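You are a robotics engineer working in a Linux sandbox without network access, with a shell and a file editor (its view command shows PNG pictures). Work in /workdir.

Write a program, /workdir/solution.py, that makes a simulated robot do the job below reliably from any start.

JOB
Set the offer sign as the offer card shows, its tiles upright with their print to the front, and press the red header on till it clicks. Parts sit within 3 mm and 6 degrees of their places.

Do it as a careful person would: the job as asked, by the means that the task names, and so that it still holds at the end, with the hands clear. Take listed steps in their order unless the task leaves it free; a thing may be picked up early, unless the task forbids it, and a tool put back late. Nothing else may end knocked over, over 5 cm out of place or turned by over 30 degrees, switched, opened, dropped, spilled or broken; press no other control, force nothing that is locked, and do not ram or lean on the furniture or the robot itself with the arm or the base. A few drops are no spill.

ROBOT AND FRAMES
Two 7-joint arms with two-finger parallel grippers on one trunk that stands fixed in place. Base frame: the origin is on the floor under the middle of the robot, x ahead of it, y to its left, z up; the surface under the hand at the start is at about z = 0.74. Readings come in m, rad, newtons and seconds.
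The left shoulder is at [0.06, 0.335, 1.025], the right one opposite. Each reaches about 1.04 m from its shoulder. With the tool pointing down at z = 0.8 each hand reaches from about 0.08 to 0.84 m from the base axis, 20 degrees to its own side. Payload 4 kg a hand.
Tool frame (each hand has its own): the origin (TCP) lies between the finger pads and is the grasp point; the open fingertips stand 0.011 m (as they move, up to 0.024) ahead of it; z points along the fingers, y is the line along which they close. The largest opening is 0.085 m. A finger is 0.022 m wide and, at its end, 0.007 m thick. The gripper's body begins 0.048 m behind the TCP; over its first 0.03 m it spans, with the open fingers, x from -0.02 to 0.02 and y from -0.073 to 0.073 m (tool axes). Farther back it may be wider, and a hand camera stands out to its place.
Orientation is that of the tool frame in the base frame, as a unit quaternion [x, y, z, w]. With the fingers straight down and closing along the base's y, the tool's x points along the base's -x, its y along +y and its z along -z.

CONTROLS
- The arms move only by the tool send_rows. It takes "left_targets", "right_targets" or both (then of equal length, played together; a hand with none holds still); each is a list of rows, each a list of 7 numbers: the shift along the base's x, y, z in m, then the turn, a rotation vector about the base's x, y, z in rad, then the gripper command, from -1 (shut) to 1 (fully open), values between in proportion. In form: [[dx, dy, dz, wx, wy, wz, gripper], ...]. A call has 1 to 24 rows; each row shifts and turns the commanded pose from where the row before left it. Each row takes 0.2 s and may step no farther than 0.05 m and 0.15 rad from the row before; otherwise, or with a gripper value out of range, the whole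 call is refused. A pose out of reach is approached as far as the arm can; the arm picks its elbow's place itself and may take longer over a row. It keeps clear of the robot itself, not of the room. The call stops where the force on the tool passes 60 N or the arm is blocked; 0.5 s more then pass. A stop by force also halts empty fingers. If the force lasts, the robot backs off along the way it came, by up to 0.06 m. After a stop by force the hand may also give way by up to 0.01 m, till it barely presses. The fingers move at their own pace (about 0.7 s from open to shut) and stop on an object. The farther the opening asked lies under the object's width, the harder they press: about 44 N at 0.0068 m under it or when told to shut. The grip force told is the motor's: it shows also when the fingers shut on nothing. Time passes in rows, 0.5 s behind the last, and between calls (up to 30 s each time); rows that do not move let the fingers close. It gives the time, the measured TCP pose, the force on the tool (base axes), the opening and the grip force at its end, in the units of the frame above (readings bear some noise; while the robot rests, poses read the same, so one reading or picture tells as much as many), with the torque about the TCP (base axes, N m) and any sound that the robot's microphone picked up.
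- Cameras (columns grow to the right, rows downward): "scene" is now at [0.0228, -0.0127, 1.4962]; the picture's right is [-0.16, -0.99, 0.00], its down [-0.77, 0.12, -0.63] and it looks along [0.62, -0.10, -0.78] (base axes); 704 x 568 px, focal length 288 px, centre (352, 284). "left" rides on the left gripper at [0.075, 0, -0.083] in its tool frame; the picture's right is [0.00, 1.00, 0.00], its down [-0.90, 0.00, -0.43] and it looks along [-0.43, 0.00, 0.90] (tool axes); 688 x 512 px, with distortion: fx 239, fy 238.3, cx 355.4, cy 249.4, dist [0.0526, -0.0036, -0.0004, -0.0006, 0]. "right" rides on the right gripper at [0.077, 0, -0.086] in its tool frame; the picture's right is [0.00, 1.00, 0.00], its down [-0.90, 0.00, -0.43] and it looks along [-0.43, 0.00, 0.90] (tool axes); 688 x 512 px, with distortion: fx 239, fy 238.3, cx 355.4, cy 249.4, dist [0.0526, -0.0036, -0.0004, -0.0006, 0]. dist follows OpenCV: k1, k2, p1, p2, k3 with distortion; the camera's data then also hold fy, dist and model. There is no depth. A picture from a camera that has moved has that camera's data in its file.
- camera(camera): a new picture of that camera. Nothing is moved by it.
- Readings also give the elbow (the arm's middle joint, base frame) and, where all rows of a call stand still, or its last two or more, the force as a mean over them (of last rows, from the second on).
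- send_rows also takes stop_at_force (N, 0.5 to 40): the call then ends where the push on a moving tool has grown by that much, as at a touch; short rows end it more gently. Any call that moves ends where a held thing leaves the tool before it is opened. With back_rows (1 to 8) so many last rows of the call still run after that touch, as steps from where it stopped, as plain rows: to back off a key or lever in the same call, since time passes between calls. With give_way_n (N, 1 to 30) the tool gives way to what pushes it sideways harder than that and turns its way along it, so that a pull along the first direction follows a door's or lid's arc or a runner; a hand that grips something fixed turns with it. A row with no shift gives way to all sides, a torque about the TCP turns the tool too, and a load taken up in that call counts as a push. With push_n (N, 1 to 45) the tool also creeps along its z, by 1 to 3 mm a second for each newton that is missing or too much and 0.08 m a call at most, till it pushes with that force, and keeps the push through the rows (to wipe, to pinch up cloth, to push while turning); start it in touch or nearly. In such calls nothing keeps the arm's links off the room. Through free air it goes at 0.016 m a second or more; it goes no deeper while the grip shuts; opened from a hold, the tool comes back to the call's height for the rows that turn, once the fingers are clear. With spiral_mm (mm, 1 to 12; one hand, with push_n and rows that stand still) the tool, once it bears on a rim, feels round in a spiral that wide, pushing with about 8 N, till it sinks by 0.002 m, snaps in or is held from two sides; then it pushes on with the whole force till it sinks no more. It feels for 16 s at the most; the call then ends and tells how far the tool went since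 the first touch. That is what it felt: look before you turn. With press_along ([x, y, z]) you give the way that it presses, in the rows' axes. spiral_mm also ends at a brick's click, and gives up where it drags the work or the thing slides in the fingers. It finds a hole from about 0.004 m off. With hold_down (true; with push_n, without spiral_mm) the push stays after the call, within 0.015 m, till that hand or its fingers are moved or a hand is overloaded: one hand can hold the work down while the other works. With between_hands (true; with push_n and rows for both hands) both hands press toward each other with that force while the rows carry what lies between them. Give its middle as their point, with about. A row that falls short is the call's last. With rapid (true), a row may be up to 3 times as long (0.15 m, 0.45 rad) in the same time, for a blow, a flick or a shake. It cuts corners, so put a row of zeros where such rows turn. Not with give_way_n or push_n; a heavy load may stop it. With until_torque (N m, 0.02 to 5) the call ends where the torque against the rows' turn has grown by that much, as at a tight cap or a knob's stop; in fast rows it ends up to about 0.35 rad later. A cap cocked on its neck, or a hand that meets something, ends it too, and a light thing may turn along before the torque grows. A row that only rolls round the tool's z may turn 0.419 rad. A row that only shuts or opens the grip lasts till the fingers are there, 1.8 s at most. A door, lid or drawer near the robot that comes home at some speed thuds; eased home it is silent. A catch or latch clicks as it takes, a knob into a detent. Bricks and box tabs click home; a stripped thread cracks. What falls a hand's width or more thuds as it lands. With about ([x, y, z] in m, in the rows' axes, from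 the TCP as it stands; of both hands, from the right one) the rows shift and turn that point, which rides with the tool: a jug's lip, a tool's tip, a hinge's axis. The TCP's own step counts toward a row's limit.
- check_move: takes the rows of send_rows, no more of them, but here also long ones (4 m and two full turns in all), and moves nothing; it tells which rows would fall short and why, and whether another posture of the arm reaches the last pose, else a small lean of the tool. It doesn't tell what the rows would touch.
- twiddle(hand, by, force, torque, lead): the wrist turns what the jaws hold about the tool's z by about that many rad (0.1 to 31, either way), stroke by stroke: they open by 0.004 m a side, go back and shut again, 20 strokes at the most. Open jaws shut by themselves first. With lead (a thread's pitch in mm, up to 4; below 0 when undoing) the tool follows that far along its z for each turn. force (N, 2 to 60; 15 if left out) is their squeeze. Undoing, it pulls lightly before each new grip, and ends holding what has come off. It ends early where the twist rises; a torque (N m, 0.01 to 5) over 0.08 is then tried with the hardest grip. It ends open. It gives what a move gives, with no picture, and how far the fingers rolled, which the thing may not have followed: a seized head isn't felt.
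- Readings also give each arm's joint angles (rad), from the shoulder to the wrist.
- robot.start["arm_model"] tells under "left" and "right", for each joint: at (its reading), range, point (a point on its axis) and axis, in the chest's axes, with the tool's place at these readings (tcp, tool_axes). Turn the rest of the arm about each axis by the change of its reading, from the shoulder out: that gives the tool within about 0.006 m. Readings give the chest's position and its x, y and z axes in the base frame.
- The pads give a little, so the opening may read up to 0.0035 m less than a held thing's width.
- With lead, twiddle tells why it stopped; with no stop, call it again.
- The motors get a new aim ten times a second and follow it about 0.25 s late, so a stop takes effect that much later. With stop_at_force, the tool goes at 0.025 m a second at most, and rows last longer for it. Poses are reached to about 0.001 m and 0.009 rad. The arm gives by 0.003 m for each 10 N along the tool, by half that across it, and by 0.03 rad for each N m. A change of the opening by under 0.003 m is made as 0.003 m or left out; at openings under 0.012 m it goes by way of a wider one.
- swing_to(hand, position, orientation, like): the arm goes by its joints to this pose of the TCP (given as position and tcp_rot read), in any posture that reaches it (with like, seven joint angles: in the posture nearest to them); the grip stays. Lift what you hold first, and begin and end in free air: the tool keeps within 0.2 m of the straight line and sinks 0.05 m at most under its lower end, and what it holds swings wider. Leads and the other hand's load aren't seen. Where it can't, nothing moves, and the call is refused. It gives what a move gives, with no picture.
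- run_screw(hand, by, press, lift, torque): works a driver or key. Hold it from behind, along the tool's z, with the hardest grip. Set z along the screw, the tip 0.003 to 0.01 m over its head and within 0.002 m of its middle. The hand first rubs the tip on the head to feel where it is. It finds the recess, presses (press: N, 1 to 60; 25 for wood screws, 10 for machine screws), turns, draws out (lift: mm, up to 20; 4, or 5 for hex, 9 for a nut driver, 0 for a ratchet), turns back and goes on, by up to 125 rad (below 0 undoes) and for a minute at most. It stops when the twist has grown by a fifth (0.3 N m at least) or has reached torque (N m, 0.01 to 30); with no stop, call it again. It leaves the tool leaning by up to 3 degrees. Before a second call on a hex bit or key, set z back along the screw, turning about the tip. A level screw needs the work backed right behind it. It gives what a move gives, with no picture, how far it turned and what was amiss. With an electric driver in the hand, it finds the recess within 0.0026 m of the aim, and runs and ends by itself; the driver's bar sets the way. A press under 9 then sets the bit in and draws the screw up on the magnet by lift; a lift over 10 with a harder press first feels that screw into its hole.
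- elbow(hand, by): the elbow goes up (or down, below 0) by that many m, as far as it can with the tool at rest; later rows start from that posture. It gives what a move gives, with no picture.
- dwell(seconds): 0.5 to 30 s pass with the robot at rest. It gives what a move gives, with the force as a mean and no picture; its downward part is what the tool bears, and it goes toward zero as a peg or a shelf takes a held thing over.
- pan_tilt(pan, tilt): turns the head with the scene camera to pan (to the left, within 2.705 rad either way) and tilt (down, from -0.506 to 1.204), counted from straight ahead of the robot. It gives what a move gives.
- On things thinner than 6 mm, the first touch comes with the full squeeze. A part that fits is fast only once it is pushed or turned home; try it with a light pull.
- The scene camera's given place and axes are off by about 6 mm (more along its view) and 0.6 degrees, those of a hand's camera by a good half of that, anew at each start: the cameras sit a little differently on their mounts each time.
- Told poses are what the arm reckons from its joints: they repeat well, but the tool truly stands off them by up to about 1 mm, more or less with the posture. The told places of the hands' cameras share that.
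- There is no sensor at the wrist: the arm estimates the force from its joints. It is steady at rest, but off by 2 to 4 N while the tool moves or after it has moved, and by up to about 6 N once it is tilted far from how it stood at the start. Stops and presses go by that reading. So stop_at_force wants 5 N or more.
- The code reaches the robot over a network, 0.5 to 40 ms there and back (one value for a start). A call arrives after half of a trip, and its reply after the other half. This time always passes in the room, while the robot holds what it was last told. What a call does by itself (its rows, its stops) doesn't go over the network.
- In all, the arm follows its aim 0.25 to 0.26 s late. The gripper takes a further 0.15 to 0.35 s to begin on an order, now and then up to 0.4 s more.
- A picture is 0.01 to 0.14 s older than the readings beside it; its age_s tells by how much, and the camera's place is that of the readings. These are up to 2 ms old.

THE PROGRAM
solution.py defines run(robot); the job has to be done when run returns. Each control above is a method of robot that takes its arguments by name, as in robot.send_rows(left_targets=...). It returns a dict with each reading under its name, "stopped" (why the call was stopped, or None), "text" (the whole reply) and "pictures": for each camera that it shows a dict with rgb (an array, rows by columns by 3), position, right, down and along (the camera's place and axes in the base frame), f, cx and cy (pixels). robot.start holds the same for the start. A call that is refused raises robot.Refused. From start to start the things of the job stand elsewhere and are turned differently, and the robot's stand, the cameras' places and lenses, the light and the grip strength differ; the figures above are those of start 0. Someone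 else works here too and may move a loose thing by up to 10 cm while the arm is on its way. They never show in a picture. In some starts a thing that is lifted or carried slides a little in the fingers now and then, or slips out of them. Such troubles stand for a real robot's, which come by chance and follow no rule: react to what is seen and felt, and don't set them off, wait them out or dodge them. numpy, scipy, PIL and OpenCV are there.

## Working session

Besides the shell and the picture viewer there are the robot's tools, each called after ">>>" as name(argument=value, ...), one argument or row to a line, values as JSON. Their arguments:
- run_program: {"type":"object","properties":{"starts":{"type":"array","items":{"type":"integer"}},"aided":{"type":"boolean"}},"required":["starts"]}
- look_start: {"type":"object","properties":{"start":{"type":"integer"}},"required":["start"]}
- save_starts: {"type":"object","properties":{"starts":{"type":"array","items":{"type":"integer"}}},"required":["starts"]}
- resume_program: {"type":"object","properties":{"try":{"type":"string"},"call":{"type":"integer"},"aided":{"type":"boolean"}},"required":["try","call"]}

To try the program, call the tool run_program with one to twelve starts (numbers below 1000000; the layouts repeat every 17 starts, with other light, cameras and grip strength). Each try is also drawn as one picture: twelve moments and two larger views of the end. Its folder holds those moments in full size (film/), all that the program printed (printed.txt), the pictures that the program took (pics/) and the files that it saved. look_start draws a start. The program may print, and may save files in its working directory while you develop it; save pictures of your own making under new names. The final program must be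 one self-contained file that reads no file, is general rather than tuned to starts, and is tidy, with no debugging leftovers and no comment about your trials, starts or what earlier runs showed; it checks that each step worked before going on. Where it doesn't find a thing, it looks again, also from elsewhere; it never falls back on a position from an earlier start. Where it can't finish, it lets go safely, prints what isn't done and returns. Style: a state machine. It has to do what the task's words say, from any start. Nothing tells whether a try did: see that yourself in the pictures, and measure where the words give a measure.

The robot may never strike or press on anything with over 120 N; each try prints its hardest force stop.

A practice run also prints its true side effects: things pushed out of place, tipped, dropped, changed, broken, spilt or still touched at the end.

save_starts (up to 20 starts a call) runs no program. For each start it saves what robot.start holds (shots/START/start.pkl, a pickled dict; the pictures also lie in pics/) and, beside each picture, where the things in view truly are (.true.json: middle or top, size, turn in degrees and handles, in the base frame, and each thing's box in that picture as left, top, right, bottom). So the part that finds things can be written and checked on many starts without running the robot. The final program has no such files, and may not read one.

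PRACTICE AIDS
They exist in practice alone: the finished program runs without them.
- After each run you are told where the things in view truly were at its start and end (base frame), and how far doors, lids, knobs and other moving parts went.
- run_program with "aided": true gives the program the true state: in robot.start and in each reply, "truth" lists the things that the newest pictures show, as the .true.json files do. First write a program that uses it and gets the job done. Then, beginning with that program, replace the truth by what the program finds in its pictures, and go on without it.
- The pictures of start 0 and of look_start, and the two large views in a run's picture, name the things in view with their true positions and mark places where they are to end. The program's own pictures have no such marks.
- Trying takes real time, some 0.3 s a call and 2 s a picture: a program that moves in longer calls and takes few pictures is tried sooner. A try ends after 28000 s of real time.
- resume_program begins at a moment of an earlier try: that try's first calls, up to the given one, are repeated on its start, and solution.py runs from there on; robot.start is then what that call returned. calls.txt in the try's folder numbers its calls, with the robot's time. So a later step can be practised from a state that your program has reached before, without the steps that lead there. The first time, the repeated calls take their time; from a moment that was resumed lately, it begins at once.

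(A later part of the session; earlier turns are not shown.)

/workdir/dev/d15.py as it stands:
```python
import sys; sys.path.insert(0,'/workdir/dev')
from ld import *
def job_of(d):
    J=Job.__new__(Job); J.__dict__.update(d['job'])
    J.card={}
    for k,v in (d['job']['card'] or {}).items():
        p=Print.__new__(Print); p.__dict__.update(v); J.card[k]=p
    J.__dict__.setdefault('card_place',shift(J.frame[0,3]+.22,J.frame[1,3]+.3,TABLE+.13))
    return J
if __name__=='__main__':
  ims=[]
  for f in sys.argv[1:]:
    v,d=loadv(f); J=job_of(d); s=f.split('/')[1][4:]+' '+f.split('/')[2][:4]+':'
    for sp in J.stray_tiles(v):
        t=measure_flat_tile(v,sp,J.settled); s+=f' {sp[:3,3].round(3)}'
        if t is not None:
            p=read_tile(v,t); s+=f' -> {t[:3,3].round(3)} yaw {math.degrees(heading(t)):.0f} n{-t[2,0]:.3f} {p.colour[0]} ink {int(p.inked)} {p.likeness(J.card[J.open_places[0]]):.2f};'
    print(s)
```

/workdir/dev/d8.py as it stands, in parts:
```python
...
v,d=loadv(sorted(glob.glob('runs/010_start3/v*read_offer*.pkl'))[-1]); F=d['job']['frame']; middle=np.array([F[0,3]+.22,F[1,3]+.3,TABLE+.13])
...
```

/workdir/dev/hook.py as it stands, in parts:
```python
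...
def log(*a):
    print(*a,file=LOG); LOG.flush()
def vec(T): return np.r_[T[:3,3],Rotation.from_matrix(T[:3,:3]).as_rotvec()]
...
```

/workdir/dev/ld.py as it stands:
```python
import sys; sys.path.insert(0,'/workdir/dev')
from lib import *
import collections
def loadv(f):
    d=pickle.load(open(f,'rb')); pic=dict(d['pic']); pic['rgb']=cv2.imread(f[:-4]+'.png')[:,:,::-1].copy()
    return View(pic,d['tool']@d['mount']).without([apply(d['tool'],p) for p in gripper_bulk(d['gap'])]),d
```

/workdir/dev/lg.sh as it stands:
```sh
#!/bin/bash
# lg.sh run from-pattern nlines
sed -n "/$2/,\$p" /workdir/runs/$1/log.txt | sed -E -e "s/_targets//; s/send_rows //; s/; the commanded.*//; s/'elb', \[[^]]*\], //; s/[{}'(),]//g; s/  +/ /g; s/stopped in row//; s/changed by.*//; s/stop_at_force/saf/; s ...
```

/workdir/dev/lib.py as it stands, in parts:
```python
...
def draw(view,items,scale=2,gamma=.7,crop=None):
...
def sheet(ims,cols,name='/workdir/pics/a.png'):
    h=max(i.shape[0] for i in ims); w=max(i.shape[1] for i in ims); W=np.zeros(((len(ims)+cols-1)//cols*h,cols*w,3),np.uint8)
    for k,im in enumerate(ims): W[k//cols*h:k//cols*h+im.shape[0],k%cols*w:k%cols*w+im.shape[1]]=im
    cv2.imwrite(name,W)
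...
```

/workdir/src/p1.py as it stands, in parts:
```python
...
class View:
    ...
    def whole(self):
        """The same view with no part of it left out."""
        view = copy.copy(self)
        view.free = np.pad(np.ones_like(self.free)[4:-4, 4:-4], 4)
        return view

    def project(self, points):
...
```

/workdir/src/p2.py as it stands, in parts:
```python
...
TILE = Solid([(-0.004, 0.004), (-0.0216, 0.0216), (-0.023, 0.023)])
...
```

>>> run_program(
  starts=[34,35,38,39,42,44],
)

```text
start 34: the program ran to its end; ended at 735 s after 414 calls; force stops 0; side effects: offer y is still touched; picture: runs/031_start34/film.png
truly, at the start (base frame, m): letter n tile middle [0.535, 0.218, 0.769], turned -65.0 degrees; figure seven tile middle [0.565, 0.155, 0.769], turned -65.0 degrees; letter s tile middle [0.595, 0.092, 0.769], turned -65.0 degrees; stroke tile middle [0.612, 0.255, 0.769], turned -65.0 degrees; letter d tile middle [0.672, 0.129, 0.769], turned -65.0 degrees; letter l tile middle [0.688, 0.292, 0.769], turned -65.0 degrees; letter p tile middle [0.557, -0.287, 0.769], turned -114.0 degrees; letter y tile middle [0.528, -0.35, 0.769], turned -114.0 degrees; rupee tile middle [0.499, -0.414, 0.769], turned -114.0 degrees; letter i tile middle [0.634, -0.322, 0.769], turned -114.0 degrees; figure nine tile middle [0.605, -0.386, 0.769], turned -114.0 degrees; letter o tile middle [0.576, -0.449, 0.769], turned -114.0 degrees; red sign header middle [0.505, -0.072, 0.759], turned -63.0 degrees
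truly, at the end (base frame, m): letter n tile middle [0.67, -0.084, 0.831], turned -89.0 degrees; figure seven tile middle [0.671, -0.084, 0.785], turned -90.0 degrees; stroke tile middle [0.67, -0.186, 0.785], turned -90.0 degrees; letter d tile middle [0.672, 0.129, 0.769], turned -65.0 degrees; letter l tile middle [0.67, -0.136, 0.831], turned -90.0 degrees; letter p tile middle [0.557, -0.286, 0.769], turned -114.0 degrees; letter y tile middle [0.668, -0.186, 0.947], turned -90.0 degrees; letter i tile middle [0.634, -0.322, 0.769], turned -114.0 degrees; figure nine tile middle [0.67, -0.135, 0.785], turned -90.0 degrees; letter o tile middle [0.67, -0.033, 0.831], turned -90.0 degrees; red sign header middle [0.505, -0.072, 0.759], turned -63.0 degrees; tile stand middle [0.605, -0.386, 0.748], turned -114.0 degrees; figure one tile middle [0.683, -0.421, 0.769], turned -114.0 degrees; red bumper middle [0.57, -0.641, 0.751], turned -90.0 degrees; tile stand middle [0.642, 0.192, 0.748], turned -65.0 degrees; thick washer middle [0.66, -0.64, 0.743], turned -90.0 degrees
Not done: 5 of the tiles and the header couldn't be set (the step 'recover' keeps failing).
t 734.9 calls 412 elb 0.328 cpu 25 #78 carry_tile: thud, thud; DROP2; #79 REC; pick; #220 carry_tile: thud; DROP7; #221 REC; pick; shift; pick; turn; #329 refused; shift; pick; #389 refused; #399 insert_tile: the force on; #403 insert_tile: the force on; #407 insert_tile: the force on; #411 insert_tile: the force on; #412 REC; shift; #412 REC; again recover/5; #412 REC; again recover/5; #412 REC; again recover/5; #412 REC; again recover/5; #412 REC; again recover/5; #412 REC; again recover/5; #412 REC; again recover/5

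start 35: the program ran to its end; ended at 2203 s after 1196 calls; force stops 0; side effects: none; picture: runs/031_start35/film.png
truly, at the start (base frame, m): letter n tile middle [0.5, 0.3, 0.769], turned -114.0 degrees; figure seven tile middle [0.472, 0.236, 0.769], turned -114.0 degrees; letter s tile middle [0.443, 0.172, 0.769], turned -114.0 degrees; stroke tile middle [0.578, 0.265, 0.769], turned -114.0 degrees; letter d tile middle [0.521, 0.138, 0.769], turned -114.0 degrees; letter l tile middle [0.655, 0.231, 0.769], turned -114.0 degrees; letter p tile middle [0.568, -0.312, 0.769], turned -65.0 degrees; letter y tile middle [0.598, -0.376, 0.769], turned -65.0 degrees; rupee tile middle [0.627, -0.439, 0.769], turned -65.0 degrees; letter i tile middle [0.645, -0.276, 0.769], turned -65.0 degrees; figure nine tile middle [0.675, -0.34, 0.769], turned -65.0 degrees; letter o tile middle [0.704, -0.403, 0.769], turned -65.0 degrees; red sign header middle [0.525, -0.063, 0.759], turned -105.0 degrees; figure six tile middle [0.549, 0.201, 0.769], turned -114.0 degrees
truly, at the end (base frame, m): letter n tile middle [0.67, -0.034, 0.831], turned -90.0 degrees; figure seven tile middle [0.67, -0.034, 0.785], turned -90.0 degrees; letter s tile middle [0.67, -0.137, 0.877], turned -90.0 degrees; stroke tile middle [0.67, -0.137, 0.785], turned -90.0 degrees; letter d tile middle [0.67, 0.017, 0.877], turned -90.0 degrees; letter l tile middle [0.67, -0.085, 0.831], turned -90.0 degrees; letter p tile middle [0.67, -0.085, 0.877], turned -90.0 degrees; letter y tile middle [0.67, -0.137, 0.831], turned -90.0 degrees; rupee tile middle [0.67, 0.017, 0.785], turned -90.0 degrees; letter i tile middle [0.67, -0.035, 0.877], turned -90.0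 degrees; figure nine tile middle [0.67, -0.085, 0.785], turned -90.0 degrees; letter o tile middle [0.67, 0.016, 0.831], turned -90.0 degrees; red sign header middle [0.67, -0.06, 0.925], turned -90.0 degrees; figure six tile middle [0.549, 0.201, 0.769], turned -114.0 degrees; tile stand middle [0.549, 0.201, 0.748], turned -114.0 degrees; red bumper middle [0.57, -0.59, 0.751], turned -90.0 degrees
The sign is set and the header is on.
t 2203.3 calls 1193 elb 0.3811 cpu 81 #38 carry_tile: thud; DROP0; #39 REC; pick; drag; pick; turn; shift; pick; turn; shift; pick; turn; shift; pick; #255 insert_tile: the force on; #259 insert_tile: the force on; #263 insert_tile: the force on; #267 insert_tile: the force on; shift; pick; #308 refused; again insert_tile/12; #392 carry_tile: thud, thud; DROP4; #394 REC; pick; shift; pick; shift; pick; turn; shift; pick; shift; pick; shift; pick; #681 refused; #777 carry_tile: thud; DROP9; #778 REC; pick; shift; pick; turn; shift; pick; shift; pick; #976 carry_tile: thud; DROP10; #977 REC; pick; shift; pick; turn; shift; pick; #1118 refused; #1186 press_header: snap

start 38: the program ran to its end; ended at 1251 s after 661 calls; force stops 0; side effects: none; picture: runs/031_start38/film.png
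truly, at the start (base frame, m): letter n tile middle [0.581, 0.329, 0.769], turned -98.0 degrees; figure seven tile middle [0.571, 0.26, 0.769], turned -98.0 degrees; letter s tile middle [0.562, 0.19, 0.769], turned -98.0 degrees; stroke tile middle [0.665, 0.317, 0.769], turned -98.0 degrees; letter d tile middle [0.646, 0.179, 0.769], turned -98.0 degrees; letter l tile middle [0.749, 0.306, 0.769], turned -98.0 degrees; letter p tile middle [0.593, -0.231, 0.769], turned -81.0 degrees; letter y tile middle [0.604, -0.3, 0.769], turned -81.0 degrees; rupee tile middle [0.614, -0.37, 0.769], turned -81.0 degrees; letter i tile middle [0.677, -0.218, 0.769], turned -81.0 degrees; figure nine tile middle [0.688, -0.287, 0.769], turned -81.0 degrees; letter o tile middle [0.698, -0.357, 0.769], turned -81.0 degrees; red sign header middle [0.493, -0.023, 0.759], turned -125.0 degrees; figure six tile middle [0.656, 0.248, 0.769], turned -98.0 degrees
truly, at the end (base frame, m): letter n tile middle [0.421, 0.071, 0.744], turned -179.0 degrees; figure seven tile middle [0.67, 0.016, 0.785], turned -90.0 degrees; letter s tile middle [0.572, 0.184, 0.769], turned -96.0 degrees; stroke tile middle [0.67, -0.087, 0.785], turned -90.0 degrees; letter d tile middle [0.656, 0.175, 0.769], turned -96.0 degrees; letter l tile middle [0.756, 0.305, 0.769], turned -96.0 degrees; letter p tile middle [0.593, -0.231, 0.769], turned -81.0 degrees; letter y tile middle [0.604, -0.301, 0.769], turned -81.0 degrees; rupee tile middle [0.669, 0.067, 0.785], turned -90.0 degrees; letter i tile middle [0.677, -0.218, 0.769], turned -81.0 degrees; figure nine tile middle [0.67, -0.035, 0.785], turned -90.0 degrees; letter o tile middle [0.67, 0.067, 0.831], turned -90.0 degrees; red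 sign header middle [0.493, -0.023, 0.759], turned -125.0 degrees; figure six tile middle [0.664, 0.244, 0.769], turned -96.0 degrees; red bumper middle [0.57, -0.54, 0.751], turned -90.0 degrees; tile stand middle [0.664, 0.245, 0.748], turned -96.0 degrees
Not done: 7 of the tiles and the header couldn't be set (the step 'find_dropped_tile' keeps failing).
t 1251.1 calls 657 elb 0.3731 cpu 58 #59 carry_tile: thud; DROP1; #60 REC; pick; #109 REC; pick; again recover/11; #137 REC; pick; again recover/11; pick; drag; pick; #200 refused; turn; shift; pick; #257 insert_tile: the force on; #261 insert_tile: the force on; #265 insert_tile: the force on; find_; #355 carry_tile: thud; DROP5; #356 REC; pick; drag; pick; drag; #439 refused; #440 refused; #441 refused; #440 REC; pick; again recover/7; find_; pick; shift; pick; turn; shift; pick; turn; shift; pick; shift; pick; shift

start 39: the program ran to its end; ended at 1090 s after 657 calls; force stops 0; side effects: none; picture: runs/031_start39/film.png
truly, at the start (base frame, m): letter n tile middle [0.535, 0.272, 0.769], turned -97.0 degrees; figure seven tile middle [0.526, 0.203, 0.769], turned -97.0 degrees; letter s tile middle [0.518, 0.133, 0.769], turned -97.0 degrees; stroke tile middle [0.619, 0.262, 0.769], turned -97.0 degrees; letter d tile middle [0.602, 0.123, 0.769], turned -97.0 degrees; letter l tile middle [0.704, 0.251, 0.769], turned -97.0 degrees; letter p tile middle [0.678, -0.287, 0.769], turned -90.0 degrees; letter y tile middle [0.678, -0.357, 0.769], turned -90.0 degrees; rupee tile middle [0.678, -0.427, 0.769], turned -90.0 degrees; letter i tile middle [0.763, -0.288, 0.769], turned -90.0 degrees; figure nine tile middle [0.763, -0.358, 0.769], turned -90.0 degrees; letter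 o tile middle [0.763, -0.428, 0.769], turned -90.0 degrees; red sign header middle [0.606, -0.108, 0.753], turned -134.0 degrees
truly, at the end (base frame, m): letter n tile middle [0.77, -0.035, 0.831], turned -91.0 degrees; figure seven tile middle [0.77, -0.035, 0.785], turned -90.0 degrees; letter s tile middle [0.518, 0.133, 0.769], turned -97.0 degrees; stroke tile middle [0.77, -0.137, 0.785], turned -90.0 degrees; letter d tile middle [0.602, 0.123, 0.769], turned -97.0 degrees; letter l tile middle [0.45, -0.06, 0.744], turned 90.0 degrees; letter p tile middle [0.678, -0.287, 0.769], turned -90.0 degrees; letter y tile middle [0.678, -0.357, 0.769], turned -90.0 degrees; rupee tile middle [0.77, 0.017, 0.785], turned -90.0 degrees; letter i tile middle [0.763, -0.288, 0.769], turned -90.0 degrees; figure nine tile middle [0.77, -0.085, 0.785], turned -90.0 degrees; letter o tile middle [0.77, 0.016, 0.831], turned -90.0 degrees; red sign header middle [0.606, -0.108, 0.753], turned -134.0 degrees; figure six tile middle [0.611, 0.192, 0.769], turned -97.0 degrees; tile stand middle [0.611, 0.192, 0.748], turned -97.0 degrees; red bumper middle [0.67, -0.59, 0.751], turned -90.0 degrees
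Not done: 6 of the tiles and the header couldn't be set (the step 'find_dropped_tile' keeps failing).
t 1089.8 calls 656 elb 0.3581 cpu 47 #158 carry_tile: thud; DROP6; #159 REC; pick; drag; pick; drag; pick; shift; pick; turn; #397 refused; shift; pick; shift; pick; drag; pick; turn; shift; pick; shift

start 42: the program ran to its end; ended at 2263 s after 1258 calls; force stops 0; side effects: none; picture: runs/031_start42/film.png
truly, at the start (base frame, m): letter n tile middle [0.572, 0.276, 0.769], turned -89.0 degrees; figure seven tile middle [0.573, 0.206, 0.769], turned -89.0 degrees; letter s tile middle [0.574, 0.136, 0.769], turned -89.0 degrees; stroke tile middle [0.657, 0.277, 0.769], turned -89.0 degrees; letter d tile middle [0.659, 0.137, 0.769], turned -89.0 degrees; letter l tile middle [0.742, 0.278, 0.769], turned -89.0 degrees; letter p tile middle [0.479, -0.229, 0.769], turned -109.0 degrees; letter y tile middle [0.456, -0.295, 0.769], turned -109.0 degrees; rupee tile middle [0.434, -0.362, 0.769], turned -109.0 degrees; letter i tile middle [0.56, -0.257, 0.769], turned -109.0 degrees; figure nine tile middle [0.537, -0.323, 0.769], turned -109.0 degrees; letter o tile middle [0.514, -0.389, 0.769], turned -109.0 degrees; red sign header middle [0.541, -0.057, 0.759], turned -87.0 degrees
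truly, at the end (base frame, m): letter n tile middle [0.67, -0.034, 0.831], turned -90.0 degrees; figure seven tile middle [0.67, -0.034, 0.785], turned -90.0 degrees; letter s tile middle [0.67, -0.137, 0.877], turned -89.0 degrees; stroke tile middle [0.67, -0.137, 0.785], turned -90.0 degrees; letter d tile middle [0.67, 0.017, 0.877], turned -90.0 degrees; letter l tile middle [0.67, -0.085, 0.831], turned -90.0 degrees; letter p tile middle [0.67, -0.086, 0.877], turned -90.0 degrees; letter y tile middle [0.67, -0.137, 0.831], turned -90.0 degrees; rupee tile middle [0.67, 0.017, 0.785], turned -90.0 degrees; letter i tile middle [0.67, -0.035, 0.877], turned -90.0 degrees; figure nine tile middle [0.671, -0.086, 0.785], turned -90.0 degrees; letter o tile middle [0.67, 0.017, 0.831], turned -90.0 degrees; red sign header middle [0.67, -0.06, 0.925], turned 90.0 degrees; figure six tile middle [0.642, 0.202, 0.769], turned -95.0 degrees; tile stand middle [0.642, 0.202, 0.748], turned -95.0 degrees; red bumper middle [0.57, -0.59, 0.751], turned -90.0 degrees
The sign is set and the header is on.
t 2263.2 calls 1253 elb 0.3691 cpu 94 #78 carry_tile: thud, thud; DROP2; #79 REC; pick; #181 carry_tile: thud; DROP4; #182 REC; pick; shift; pick; shift; pick; pick; drag; pick; #426 carry_tile: thud; DROP5; #427 REC; pick; drag; pick; find_; #514 carry_tile: thud; DROP6; #515 REC; pick; #550 refused; #551 refused; #551 refused; #550 REC; shift; #552 refused; #555 recover: the force on; again recover/6; pick; turn; #611 refused; shift; pick; pick; pick; drag; pick; pick; drag; pick; pick; drag; pick; drag; #1085 REC; #1086 REC; #1087 REC; again recover/5; #1088 REC; again recover/5; #1089 REC; again recover/5; #1090 REC; again recover/5; #1091 REC; again recover/5; again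 recover/5; find_; #1246 press_header: snap

start 44: the program ran to its end; ended at 2991 s after 1702 calls; force stops 0; side effects: none; picture: runs/031_start44/film.png
truly, at the start (base frame, m): letter n tile middle [0.45, 0.223, 0.769], turned -59.0 degrees; figure seven tile middle [0.486, 0.163, 0.769], turned -59.0 degrees; letter s tile middle [0.523, 0.103, 0.769], turned -59.0 degrees; stroke tile middle [0.522, 0.267, 0.769], turned -59.0 degrees; letter d tile middle [0.595, 0.148, 0.769], turned -59.0 degrees; letter l tile middle [0.595, 0.312, 0.769], turned -59.0 degrees; letter p tile middle [0.499, -0.22, 0.769], turned -108.0 degrees; letter y tile middle [0.477, -0.286, 0.769], turned -108.0 degrees; rupee tile middle [0.454, -0.352, 0.769], turned -108.0 degrees; letter i tile middle [0.579, -0.247, 0.769], turned -108.0 degrees; figure nine tile middle [0.557, -0.313, 0.769], turned -108.0 degrees; letter o tile middle [0.535, -0.379, 0.769], turned -108.0 degrees; red sign header middle [0.496, -0.066, 0.753], turned -51.0 degrees
truly, at the end (base frame, m): letter n tile middle [0.67, -0.034, 0.831], turned -89.0 degrees; figure seven tile middle [0.67, -0.034, 0.785], turned -90.0 degrees; letter s tile middle [0.523, 0.103, 0.769], turned -59.0 degrees; stroke tile middle [0.67, -0.137, 0.785], turned -90.0 degrees; letter d tile middle [0.669, 0.017, 0.877], turned -90.0 degrees; letter l tile middle [0.67, -0.086, 0.831], turned -89.0 degrees; letter p tile middle [0.509, -0.224, 0.769], turned -110.0 degrees; letter y tile middle [0.67, -0.136, 0.831], turned -90.0 degrees; rupee tile middle [0.67, 0.016, 0.785], turned -90.0 degrees; letter i tile middle [0.581, -0.169, 0.744], turned 37.0 degrees; figure nine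 tile middle [0.67, -0.085, 0.785], turned -90.0 degrees; letter o tile middle [0.67, 0.017, 0.831], turned -91.0 degrees; red sign header middle [0.493, -0.068, 0.753], turned -53.0 degrees; figure six tile middle [0.559, 0.207, 0.769], turned -59.0 degrees; tile stand middle [0.559, 0.207, 0.748], turned -59.0 degrees; tile stand middle [0.564, -0.317, 0.748], turned -110.0 degrees
Not done: 3 of the tiles and the header couldn't be set (the step 'find_dropped_tile' keeps failing).
t 2991.4 calls 1701 elb 0.3569 cpu 116 #38 carry_tile: thud; DROP0; #39 REC; #169 carry_tile: thud; DROP6; #170 REC; pick; shift; pick; #301 REC; turn; #306 recover: the held thi; #306 recover: thud; #306 REC; again recover/6; again recover/6; pick; turn; shift; pick; turn; shift; pick; turn; shift; pick; #557 carry_tile: thud; DROP7; #558 REC; pick; shift; pick; shift; pick; turn; shift; pick; #767 refused; #809 carry_tile: thud; DROP9; #810 REC; pick; pick; drag; pick; drag; #1295 REC; #1296 REC; again recover/3; again recover/3; pick; drag; #1598 REC; #1599 REC; again recover/3; again recover/3; pick; pick; drag
```

```bash
cd /workdir && cat > dev/st.sh <<'E'
#!/bin/bash
# st.sh run from to : states and dropped poses
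awk -v a=$2 -v b=$3 '/^STATE/{n=$5} n>=a&&n<=b' /workdir/runs/$1/log.txt | grep -E "^STATE|dropped \[|REFUSED" | sed -E 's/STATE ([a-z_]+) after call ([0-9]+).*/\1@\2/; s/_dropped_tile/_dr/; s/_tile//; s/ +/ /g; s/ dropped/\n  dropped/; s/REFUSED.*/REF/; s/swing_to//' | tr '\n' ' ' | sed 's/  dropped/\n/g'; echo
E
chmod +x dev/st.sh; dev/st.sh 031_start34 220 420; dev/lg.sh 031_start34 "STATE pick_dropped_tile after call 37" 44 | cut -c1-130
```

```text
recover@221 check@224 pick@226 find_dr@229  
 [ 0.6526 -0.2629 0.744 ] [-0. -0. 1.] False pick_dr@248 shift@256 find_dr@262  
 [ 0.4176 -0.1914 0.744 ] [ 0. -0. 1.] False pick_dr@302 turn@310 shift@327  #329  REF find_dr@334  
 [ 0.413 -0.1915 0.744 ] [ 0. -0. 1.] True pick_dr@377 carry@387  #389  REF insert@392 shift@412 recover@412 recover@412 recover@412 recover@412 recover@412 recover@412 recover@412 recover@412 
STATE pick_dropped_tile after call 377 t 685.3 open 5
 #378 right: 2 t 687.5 r [0.2514 -0.2748 0.9899] F [-0.3 -0.2 -2.7] gap 0.0628 [-0.2 1.2 1.7] 
 #379 swing_to t 690.9 r [0.4501 -0.4503 1.0797] F [-1.4 0.5 -2.7] gap 0.0628 [-0.5 1.0 0.9] 
 #380 right: 2 t 691.8 r [0.4501 -0.4502 1.0798] F [-1.5 0.4 -2.8] gap 0.0628 [-0.5 1.0 0.9] 
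 #381 swing_to t 698.0 l [0.4268 -0.1916 1.0498] F [-0.5 -1.4 -2.9] gap 0.0664 [-0.0 1.8 -0.9] 
 #382 left: 7 t 699.9 l [0.4267 -0.1919 0.8284] F [-1.9 -1.0 -0.4] gap 0.0576 [0.0 1.2 -0.9] 
 #383 look v383_pick_dropped_tile_l
 fit TILE any 0.75 [-1.1 0.3 -2.1 -1. 0.1 0.2] at [ 0.4109 -0.1912 0.7451]
 #384 left: 8 saf: 10 t 703.2 l [0.4247 -0.1916 0.7631] F [-0.2 -0.3 -1.2] gap 0.0576 [0.0 1.0 -1.0] 
 #385 look v385_pick_dropped_tile_l
 fit TILE any 0.66 [ 0.2 0.1 -2.4 -0.1 0.2 -0.4] at [ 0.4085 -0.191 0.7438]
 #386 left: 1 t 705.1 l [0.4247 -0.1916 0.7633] F [-0.2 -0.2 -1.1] gap 0.0439 [0.0 1.0 -1.0] 
 #387 left: 8 t 707.2 l [0.4252 -0.1909 0.8284] F [-0.1 -0.4 -3.0] gap 0.0439 [0.0 1.2 -0.9] 
STATE carry_tile after call 387 t 707.2 open 5
 #388 left: 7 t 709.1 l [0.4244 -0.1912 1.0497] F [-0.9 -1.5 -2.4] gap 0.0439 [-0.0 1.8 -0.9] 
 #389 swing_to REFUSED it found no way there; nothing moved [ 1.2 0.9 -0. 1.5 1.8 1.3 -2.4] [ 0.55 -0.19 1.05]
 #389 swing_to t 712.7 l [0.4574 -0.1541 1.0495] F [0.9 -0.2 -3.6] gap 0.0439 [0.9 1.6 -1.6] 
 #390 swing_to t 716.1 l [0.5491 -0.1873 1.0493] F [0.9 0.8 -1.7] gap 0.0439 [1.8 1.3 -2.4] 
 #391 left: 3 t 717.2 l [0.549 -0.188 0.9697] F [-1.7 1.8 -1.1] gap 0.0439 [1.8 1.4 -2.6] 
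 #392 left: 4 t 718.5 l [0.6492 -0.1877 0.9692] F [0.1 2.0 -1.9] gap 0.0439 [1.9 1.2 -2.5] 
STATE insert_tile after call 392 t 718.5 open 5
 #393 look v393_insert_tile_l
 fit FRAME dark 0.89 [ 1.6 0.5 0.1 -1.4 -0.6 -1.3] at [ 0.6706 -0.11 0.7401]
 fit TILE_EDGES any 0.75 [ 1.7 -0.3 -1.1 0.1 -58.5 0.8] at [ 0.6702 -0.1875 0.9519]
 fit TILE any 0.91 [ 1.5 -0.3 -1. 0.3 -62.6 0.6] at [ 0.67 -0.1875 0.952 ]
 #394 left: 1 t 719.4 l [0.6507 -0.1866 0.9628] F [0.7 1.2 -1.5] gap 0.0439 [1.9 1.2 -2.4] 
 #395 look v395_insert_tile_l
 fit FRAME dark 0.79 [ 1.2 1. 0.3 0.2 1.6 -2.9] at [ 0.6703 -0.1094 0.7403]
 fit TILE_EDGES any 0.56 [-0.5 -0. -0.2 0.8 44.4 -0.4] at [ 0.6698 -0.1864 0.9441]
 fit TILE_EDGES any 0.91 [ 2. -0.1 5.4 -0.2 -41.9 -0.5] at [ 0.6723 -0.1866 0.9497]
 #396 left: 1 t 720.5 l [0.6487 -0.1862 0.9589] F [1.1 2.1 -3.6] gap 0.0439 [1.9 1.1 -2.4] 
 #397 look v397_insert_tile_l
 fit FRAME dark 0.78 [ 1.3 1. 0.1 0.5 1.3 -3.4] at [ 0.6703 -0.1095 0.7401]
 fit TILE_EDGES any 0.89 [-0.1 0. 0.1 -0.1 -1.3 -0.4] at [ 0.6697 -0.1862 0.9451]
 fit TILE any 0.85 [ -0.4 0. 0.3 -0.7 -12.2 0.2] at [ 0.6693 -0.1862 0.9453]
 #398 left: 1 t 721.3 l [0.6494 -0.187 0.958] F [-0.4 2.2 -2.9] gap 0.0439 [1.9 1.1 -2.4] 
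 #399 left: 6 saf: 8 t 722.8 l [0.6496 -0.1864 0.9516] F [1.2 1.1 -0.6] gap 0.0439 [1.9 1.1 -2.4]  5  the force on the tool 
 #400 left: 1 t 724.3 l [0.6492 -0.1868 0.962] F [0.7 -0.1 -1.9] gap 0.0439 [1.8 1.1 -2.4] 
 #401 look v401_insert_tile_l
 fit FRAME dark 0.86 [ 1.4 0.8 0.2 -0.1 0.4 -1.4] at [ 0.6704 -0.1097 0.7402]
 fit TILE_EDGES any 0.88 [-0. -0. 0.1 -0.3 4.9 -0.4] at [ 0.6696 -0.1867 0.9481]
 fit TILE_EDGES any 0.88 [-0. -0. 0.1 -0.3 5. -0.4] at [ 0.6696 -0.1867 0.9481]
 fit TILE any 0.85 [-0.2 -0. 0.3 -1. -0.2 -0.1] at [ 0.6694 -0.1867 0.9483]
 #402 left: 1 t 725.4 l [0.6492 -0.1867 0.9588] F [1.1 -0.4 -0.6] gap 0.0439 [1.8 1.1 -2.4] 
```

```bash
cd /workdir && cat > dev/d29.py <<'E'
import sys; sys.path.insert(0,'/workdir/dev')
from d15 import *
ims=[]
for a in sys.argv[1:]:
    f=glob.glob('runs/'+a+'*.pkl')[0]; v,d=loadv(f); J=job_of(d)
    if 'pick_dropped' in f: it=[(TILE,J.dropped)]
    else: it=[(TILE,d['tool']@J.held)]; print(vec(J.held))
    ims+=[draw(v.whole(),it,2,.7,(330,330))]
    if 'insert' in f:
        cv2.circle(ims[-1],(5,5),2,(0,255,0))
sheet(ims,3)
E
python3 dev/d29.py 031_start34/v383 031_start34/v385 031_start34/v393 031_start34/v395 031_start34/v397 031_start34/v401;  dev/lg.sh 031_start34 "#403 " 40 | grep -v "fit " | cut -c1-110
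```

```text
[-0.0162 -0.0004  0.0193  2.2185  0.0023  2.2185]
[-0.0172 -0.0001  0.0208  2.2873  0.0018  2.1484]
[-0.0117  0.0001  0.0224  2.3314  0.002   2.0997]
[-0.0114  0.0001  0.0219  2.3438  0.0011  2.0852]
 #403 left: 6 saf: 8 t 726.9 l [0.6493 -0.1865 0.9517] F [1.3 0.8 -0.5] gap 0.0439 [1.8 1.1 -2.4]  5  the forc
 #404 left: 1 t 727.6 l [0.65 -0.1866 0.9604] F [0.5 0.6 -2.8] gap 0.0439 [1.9 1.1 -2.4] 
 #405 look v405_insert_tile_l
 #406 left: 1 t 729.5 l [0.6487 -0.1861 0.9571] F [0.8 -0.2 -1.5] gap 0.0439 [1.9 1.1 -2.4] 
 #407 left: 6 saf: 8 t 730.9 l [0.6492 -0.186 0.9517] F [0.9 0.7 -0.6] gap 0.0439 [1.9 1.1 -2.4]  5  the force
 #408 left: 1 t 731.6 l [0.6479 -0.187 0.9608] F [0.3 0.7 -3.1] gap 0.0439 [1.8 1.1 -2.4] 
 #409 look v409_insert_tile_l
 #410 left: 1 t 732.7 l [0.6509 -0.187 0.9578] F [-0.9 1.8 -0.8] gap 0.0439 [1.8 1.1 -2.4] 
 #411 left: 6 saf: 8 t 734.2 l [0.6512 -0.1866 0.9518] F [0.5 1.1 0.2] gap 0.0439 [1.8 1.1 -2.4]  5  the force
 #412 left: 1 t 734.9 l [0.6505 -0.1865 0.9605] F [-1.1 1.7 -1.2] gap 0.0439 [1.8 1.1 -2.4] 
STATE shift_tile after call 412 t 734.9 open 5
STATE recover after call 412 t 734.9 open 5
STATE recover after call 412 t 734.9 open 5
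STATE recover after call 412 t 734.9 open 5
STATE recover after call 412 t 734.9 open 5
STATE recover after call 412 t 734.9 open 5
STATE recover after call 412 t 734.9 open 5
STATE recover after call 412 t 734.9 open 5
STATE recover after call 412 t 734.9 open 5
```

View /workdir/pics/a.png

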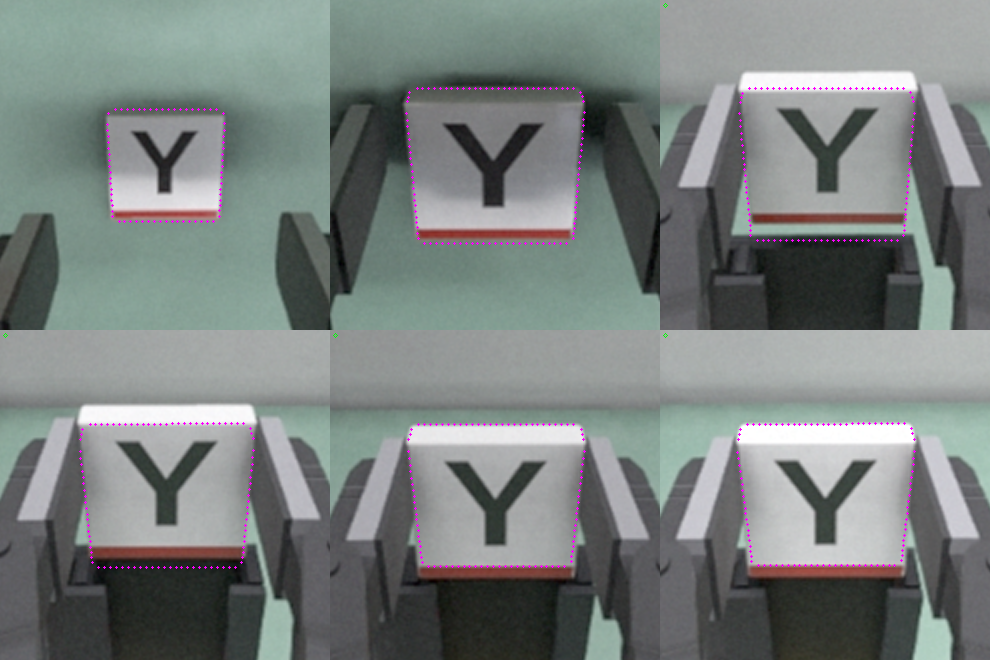

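```bash
cd /workdir && echo 35; dev/st.sh 031_start35 38 700; echo 38; dev/st.sh 031_start38 59 700; echo 39; dev/st.sh 031_start39 158 700
```

```text
35
recover@39 check@42 pick@44 find_dr@48  
 [ 0.5712 -0.2492 0.7628] [0.97 0.22 0.04] False pick_dr@65 drag@65 find_dr@72  
 [ 0.5582 -0.2505 0.744 ] [-0. -0. 1.] False pick_dr@89 turn@96 shift@113 find_dr@119  
 [0.4172 0.0215 0.744 ] [0. 0. 1.] False pick_dr@141 turn@148 shift@165 find_dr@170  
 [0.4215 0.0227 0.744 ] [ 0. -0. 1.] False pick_dr@190 turn@197 shift@214 find_dr@219  
 [0.4264 0.02 0.744 ] [ 0. -0. 1.] True pick_dr@239 carry@246 insert@250 shift@268 find_dr@274  
 [0.4225 0.023 0.744 ] [0. 0. 1.] True pick_dr@296 carry@306  #308  REF insert@311 check@317 pick@321 carry@331 insert@333 check@339 pick@341 carry@350 insert@353 check@359 pick@361 carry@371 insert@374 check@380 pick@382 carry@391 recover@394 check@397 pick@399 find_dr@403  
 [ 0.6264 -0.0498 0.7503] [-0. -0. 1.] False pick_dr@421 shift@431 find_dr@437  
 [0.4202 0.0211 0.7469] [ 0.2 -0. 0.98] False pick_dr@479 shift@486 find_dr@492  
 [0.4247 0.0232 0.744 ] [ 0. -0. 1.] False pick_dr@513 turn@520 shift@537 find_dr@542  
 [0.4276 0.0206 0.7463] [ 0.16 -0.01 0.99] True pick_dr@562 shift@569 find_dr@575  
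 [0.4225 0.0207 0.7453] [ 0.09 -0.03 1. ] True pick_dr@617 shift@624 find_dr@630  
 [0.4254 0.0212 0.744 ] [0. 0. 1.] True pick_dr@672 carry@679  #681  REF insert@684 check@690 pick@694 
38
recover@60 check@63 pick@65 find_dr@68  
 [0.5878 0.1836 0.7813] [0.91 0.41 0.04] False pick_dr@85 find_dr@89  
 [0.5869 0.1852 0.7804] [0.89 0.45 0.01] False pick_dr@106 recover@109 check@112 pick@114 find_dr@117  
 [0.5869 0.1854 0.7801] [0.9 0.44 0. ] False pick_dr@134 recover@137 check@140 pick@142 find_dr@145  
 [0.5873 0.1836 0.7814] [0.91 0.4 0.04] False pick_dr@162 drag@166 find_dr@173  
 [0.6042 0.1808 0.76 ] [-0. -0. 1.] False pick_dr@190 turn@198  #200  REF shift@216 find_dr@221  
 [0.4212 0.0726 0.744 ] [-0. -0. 1.] True pick_dr@240 carry@248 insert@252 check@270 pick@274 carry@284 insert@287 check@293 pick@295 find_stand@303 pick@307 carry@314 insert@317 check@321 pick@323 carry@333 insert@336 check@342 pick@344 carry@354 recover@356 check@359 pick@361 find_dr@368  
 [0.5871 0.3254 0.7723] [ 0.99 -0.09 0.06] False pick_dr@385 drag@385 find_dr@393  
 [0.5859 0.3203 0.7718] [ 0.99 -0.13 0.01] False pick_dr@411 drag@411 find_dr@419  
 [0.5867 0.3192 0.7727] [ 0.99 -0.12 0.06] False pick_dr@437  #439  REF  #440  REF  #441  REF recover@440 check@442 pick@444 find_stand@451 pick@455 find_dr@462  
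 [0.5874 0.3246 0.7713] [-1. 0.08 0.01] True pick_dr@479 shift@487 find_dr@493  
 [0.4159 0.0794 0.744 ] [ 0. -0. 1.] False pick_dr@510 turn@519 shift@536 find_dr@542  
 [0.4225 0.072 0.744 ] [ 0. -0. 1.] False pick_dr@559 turn@567 shift@584 find_dr@589  
 [0.4212 0.073 0.7465] [0.17 0.03 0.99] True pick_dr@608 shift@616 find_dr@622  
 [0.4217 0.0735 0.7473] [0.18 0.03 0.98] True pick_dr@639 shift@648 find_dr@654 
39
recover@159 check@162 pick@164 find_dr@172  
 [0.7948 0.3897 0.7609] [ 0.86 -0.46 0.19] False pick_dr@214 drag@214 find_dr@221  
 [0.7918 0.373 0.7446] [ 0.09 -0.11 0.99] False pick_dr@263 drag@263 find_dr@269  
 [0.7918 0.3734 0.744 ] [0. 0. 1.] False pick_dr@311 shift@319 find_dr@325  
 [ 0.4466 -0.0609 0.744 ] [0. 0. 1.] False pick_dr@371 turn@378 shift@395  #397  REF find_dr@402  
 [ 0.4466 -0.0609 0.7466] [ 0.18 -0.04 0.98] False pick_dr@448 shift@455 find_dr@461  
 [ 0.4443 -0.0612 0.744 ] [0. 0. 1.] False pick_dr@508 drag@516 find_dr@522  
 [ 0.4792 -0.0097 0.744 ] [-0. -0. 1.] False pick_dr@564 turn@571 shift@588 find_dr@593  
 [ 0.4493 -0.0606 0.7471] [0.24 0.02 0.97] True pick_dr@640 shift@647 find_dr@653 
```

```bash
cd /workdir && cat > dev/d34.py <<'E'
import sys; sys.path.insert(0,'/workdir/dev')
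from d15 import *
def last_views(run,n,k=4):
    fs=[f for f in sorted(glob.glob(f'runs/{run}/v*find_dropped*.pkl'),key=lambda f:int(os.path.basename(f)[1:].split('_')[0])) if int(os.path.basename(f)[1:].split('_')[0])<=n]
    return fs[-k:]
if __name__=='__main__':
  ims=[]
  for a in sys.argv[1:]:
    run,ns=a.split(':')
    for n in ns.split(','):
        T=pickle.load(open(glob.glob(f'runs/{run}/s{int(n):03d}_pick_dropped*')[0],'rb'))[1]['dropped']
        for f in last_views(run,int(n)):
            v,d=loadv(f); im=draw(v,[(TILE,T)],2,.8); x,y=np.clip((v.project(T[None,:3,3])[0]*2).astype(int),62,[1376-62,1024-62]); im=im[y-62:y+62,x-62:x+62].copy()
            cv2.putText(im,run[-2:]+':'+n,(1,10),0,.35,(0,255,255)); ims.append(im)
  sheet(ims,8)
E
python3 dev/d34.py 031_start35:65,141,190,479,562,617 031_start38:85,385,479,559,608 031_start39:214,448,508,564,640
```

```text
(no output)
```

View /workdir/pics/a.png

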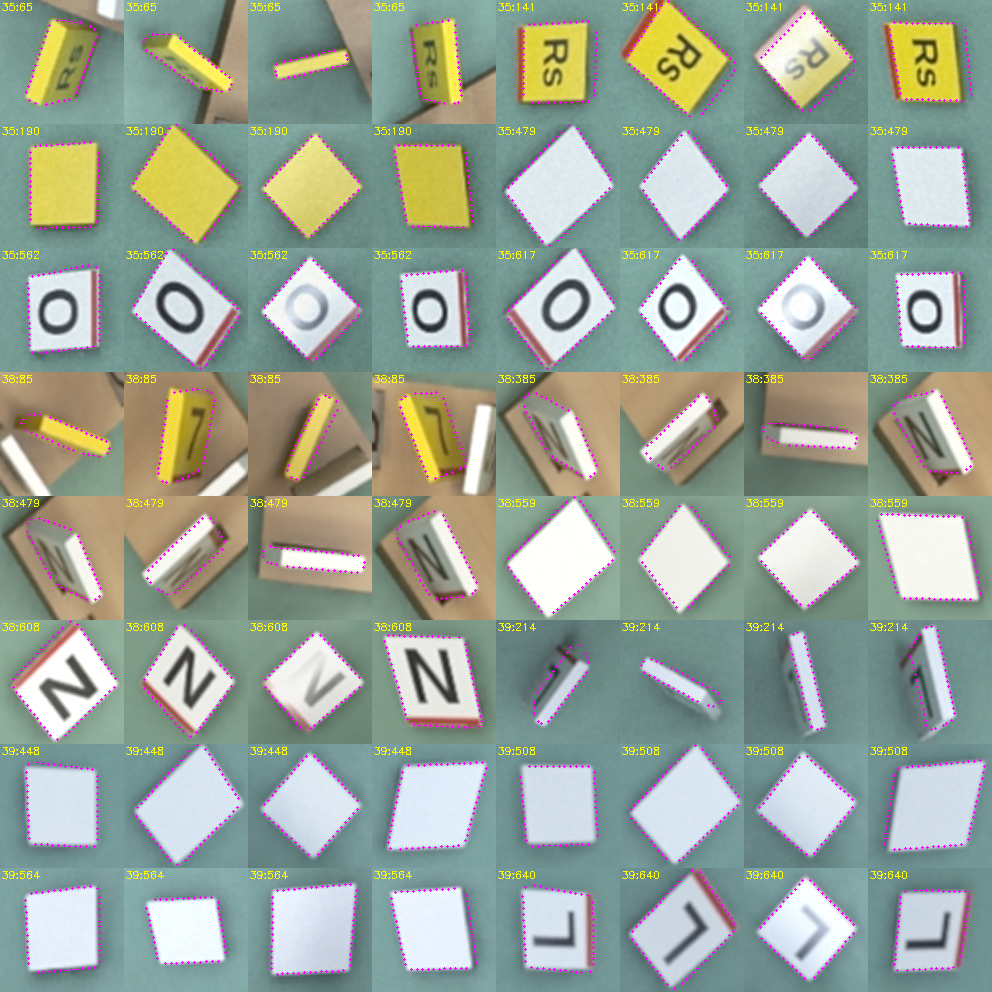

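```bash
cd /workdir && echo 42; dev/st.sh 031_start42 181 1140 | sed -E 's/(check@[0-9]+ pick@[0-9]+ carry@[0-9]+ insert@[0-9]+ )+/OK /g'; echo 44; dev/st.sh 031_start44 169 1710| sed -E 's/(check@[0-9]+ pick@[0-9]+ carry@[0-9]+ insert@[0-9]+ )+/OK /g'; dev/lg.sh 031_start42 "#1083 " 9 | cut -c1-130;  dev/lg.sh 031_start44 "#298 " 12 | cut -c1-130
```

```text
42
recover@182 check@185 pick@187 find_dr@191  
 [ 0.5563 -0.4022 0.7629] [ 0.18 -0.01 0.98] True pick_dr@254 shift@262 find_dr@268  
 [ 0.4189 -0.0559 0.7453] [0.23 0.01 0.97] True pick_dr@304 shift@311 find_dr@317  
 [ 0.4948 -0.2285 0.76 ] [0. 0. 1.] False pick_dr@341 find_dr@349  
 [ 0.5875 -0.2668 0.76 ] [ 0. -0. 1.] False pick_dr@366 drag@370 find_dr@376  
 [ 0.42 -0.0607 0.744 ] [-0. 0. 1.] True pick_dr@393 carry@401 insert@405 check@411 pick@415 carry@425 recover@427 check@430 pick@432 find_dr@435  
 [0.636 0.089 0.7517] [ 0.01 -0.36 0.93] False pick_dr@452 drag@452 find_dr@460  
 [0.5043 0.083 0.744 ] [-0. 0. 1.] True pick_dr@477 carry@485 insert@489 check@495 pick@499 find_stand@502 pick@506 carry@513 recover@515 check@518 pick@520 find_dr@523  
 [0.5615 0.0587 0.7602] [0.77 0.41 0.49] False pick_dr@540 shift@548  #550  REF  #551  REF  #551  REF recover@550  #552  REF check@560 pick@562 find_dr@565  
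 [ 0.4189 -0.0606 0.744 ] [-0. -0. 1.] False pick_dr@585 turn@592 shift@609  #611  REF find_dr@616  
 [ 0.4189 -0.0608 0.744 ] [0. 0. 1.] True pick_dr@635 carry@643 insert@647 check@653 pick@657 find_dr@661  
 [ 0.5597 -0.2514 0.76 ] [0. 0. 1.] False pick_dr@714 find_dr@722  
 [ 0.4865 -0.2258 0.76 ] [-0. 0. 1.] False pick_dr@797 drag@805 find_dr@811  
 [ 0.4421 -0.3731 0.76 ] [-0. 0. 1.] False pick_dr@966 find_dr@974  
 [ 0.499 -0.227 0.76 ] [0. 0. 1.] False pick_dr@998 drag@1006 find_dr@1012  
 [ 0.5886 -0.2661 0.7715] [ 0.85 -0.38 0.35] False pick_dr@1028 find_dr@1037  
 [ 0.5763 -0.2675 0.777 ] [-0.9 0.39 0.18] False pick_dr@1053 drag@1053 find_dr@1061  
 [ 0.6337 -0.2803 0.77 ] [ 0.9 -0.43 0. ] False pick_dr@1077 drag@1077 find_dr@1084  
 [ 0.6337 -0.2803 0.77 ] [ 0.9 -0.43 0. ] False recover@1085 recover@1086 recover@1087 recover@1088 recover@1089 recover@1090 recover@1091 check@1094 pick@1096 find_stand@1100 pick@1104 carry@1111 insert@1114 OK 
44
recover@170 check@173 pick@175 find_dr@179  
 [ 0.5954 -0.1386 0.7562] [0.63 0.01 0.78] False pick_dr@199 shift@209 find_dr@215  
 [ 0.3454 -0.1421 0.744 ] [0. 0. 1.] False pick_dr@278 turn@287 recover@301 recover@306 check@309 pick@311 find_dr@315  
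 [ 0.3481 -0.1513 0.744 ] [ 0. -0. 1.] False pick_dr@333 turn@341 shift@358 find_dr@364  
 [ 0.3493 -0.1494 0.744 ] [-0. -0. 1.] False pick_dr@403 turn@411 shift@428 find_dr@433  
 [ 0.3488 -0.147 0.744 ] [ 0. -0. 1.] False pick_dr@452 turn@461 shift@478 find_dr@483  
 [ 0.3619 -0.1362 0.744 ] [ 0. -0. 1.] True pick_dr@524 carry@532 insert@536 check@544 pick@548 carry@556 recover@558 check@561 pick@563 find_dr@566  
 [ 0.542 -0.1789 0.7561] [-0.29 -0.6 0.74] False pick_dr@585 shift@592 find_dr@598  
 [ 0.35 -0.1395 0.7458] [ 0.21 -0. 0.98] False pick_dr@637 shift@645 find_dr@651  
 [ 0.354 -0.1397 0.744 ] [ 0. -0. 1.] False pick_dr@688 turn@697 shift@714 find_dr@719  
 [ 0.3539 -0.1435 0.744 ] [-0. -0. 1.] True pick_dr@756 carry@765  #767  REF insert@770 OK check@796 pick@798 carry@808 recover@810 check@813 pick@815 find_dr@819  
 [ 0.5172 -0.219 0.76 ] [-0. 0. 1.] False pick_dr@910 find_dr@913  
 [ 0.5168 -0.219 0.76 ] [ 0. -0. 1.] False pick_dr@1005 drag@1008 find_dr@1014  
 [0.7611 0.2951 0.7408] [0.99 0.03 0.1 ] False pick_dr@1198 drag@1198 find_dr@1204 recover@1295 recover@1296 check@1299 pick@1301 find_dr@1306  
 [ 0.5131 -0.38 0.76 ] [ 0. -0. 1.] False pick_dr@1476 drag@1479 find_dr@1485 recover@1598 recover@1599 check@1602 pick@1604 find_dr@1609  
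 [ 0.5078 -0.2177 0.76 ] [0. 0. 1.] False pick_dr@1644 find_dr@1652  
 [ 0.5152 -0.2228 0.7727] [ 0.84 -0.38 0.38] False pick_dr@1688 drag@1691 find_dr@1698 
 #1083 right: 20 push_n: 12 press_along: [0 0 -1] t 1949.2 r [0.763 -0.2588 0.7623] F [-5.5 -0.1 13.3] gap 0.0 [0.0 1.3 0.4] 
 #1084 right: 3 t 1951.1 r [0.764 -0.2594 0.835] F [2.5 -0.9 0.4] gap 0.0 [0.0 1.5 0.4] 
STATE find_dropped_tile after call 1084 t 1951.1 open 5
 #1085 right: 10 t 1953.9 r [0.7624 -0.2601 0.9227] F [1.8 -1.6 1.2] gap 0.0 [-0.1 1.8 0.4] 
 dropped [ 0.6337 -0.2803 0.77 ] [ 0.9 -0.43 0. ] False
STATE recover after call 1085 t 1953.9 open 5
 #1086 right: 8 t 1955.2 r [0.7614 -0.2599 0.934] F [2.0 -0.5 1.4] gap 0.0 [-0.1 1.8 0.4] 
STATE recover after call 1086 t 1955.2 open 5
 #1087 right: 8 t 1956.3 r [0.7596 -0.2597 0.943] F [3.1 -0.2 0.7] gap 0.0 [-0.1 1.9 0.4] 
 #298 right: 6 saf: 10 t 555.6 r [0.4514 -0.1461 1.0454] F [1.9 -3.3 -0.4] gap 0.0668 [-1.1 1.5 0.7] 
 #299 right: 1 t 557.3 r [0.4507 -0.147 1.0447] F [1.9 -6.4 -1.4] gap 0.0 [-1.1 1.5 0.7] 
 #300 right: 1 t 558.8 r [0.4517 -0.1458 1.045] F [4.0 -2.6 -0.6] gap 0.0633 [-1.1 1.5 0.7] 
 #301 right: 6 t 560.7 r [0.4548 -0.3053 1.0583] F [4.8 -3.3 -2.1] gap 0.0633 [-0.9 1.8 0.6] 
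STATE recover after call 301 t 560.7 open 6
 #302 swing_to t 566.4 r [0.4504 -0.4001 1.0798] F [-1.2 -1.5 -0.1] gap 0.0633 [-0.0 0.9 0.2] 
 #303 right: 2 t 567.3 r [0.4502 -0.4002 1.0799] F [-1.2 -1.5 -0.1] gap 0.0633 [-0.0 0.9 0.2] 
 #304 left: 2 t 568.3 l [0.45 -0.1014 1.0505] F [-1.1 -1.0 -0.4] gap 0.044 [-1.8 1.4 -0.6] 
 #305 swing_to t 577.7 l [0.3505 -0.1391 1.0499] F [-0.7 -2.1 -2.3] gap 0.044 [-0.1 1.3 0.6] 
 #306 left: 7 t 578.8 l [0.3505 -0.1395 0.9691] F [0.0 -0.9 -1.7] gap 0.0 [-0.1 1.1 0.6]  3  the held thing left the tool
STATE recover after call 306 t 578.8 open 6
 #307 left: 3 t 580.1 l [0.3504 -0.1389 1.0507] F [-1.9 -0.4 -1.9] gap 0.0 [-0.1 1.3 0.6] 
```

```bash
cd /workdir && python3 dev/d34.py 031_start42:254,341,366,452,540,714,797,966,998,1028 031_start44:199,585,910,1198,1476,1688
```

```text
(no output)
```

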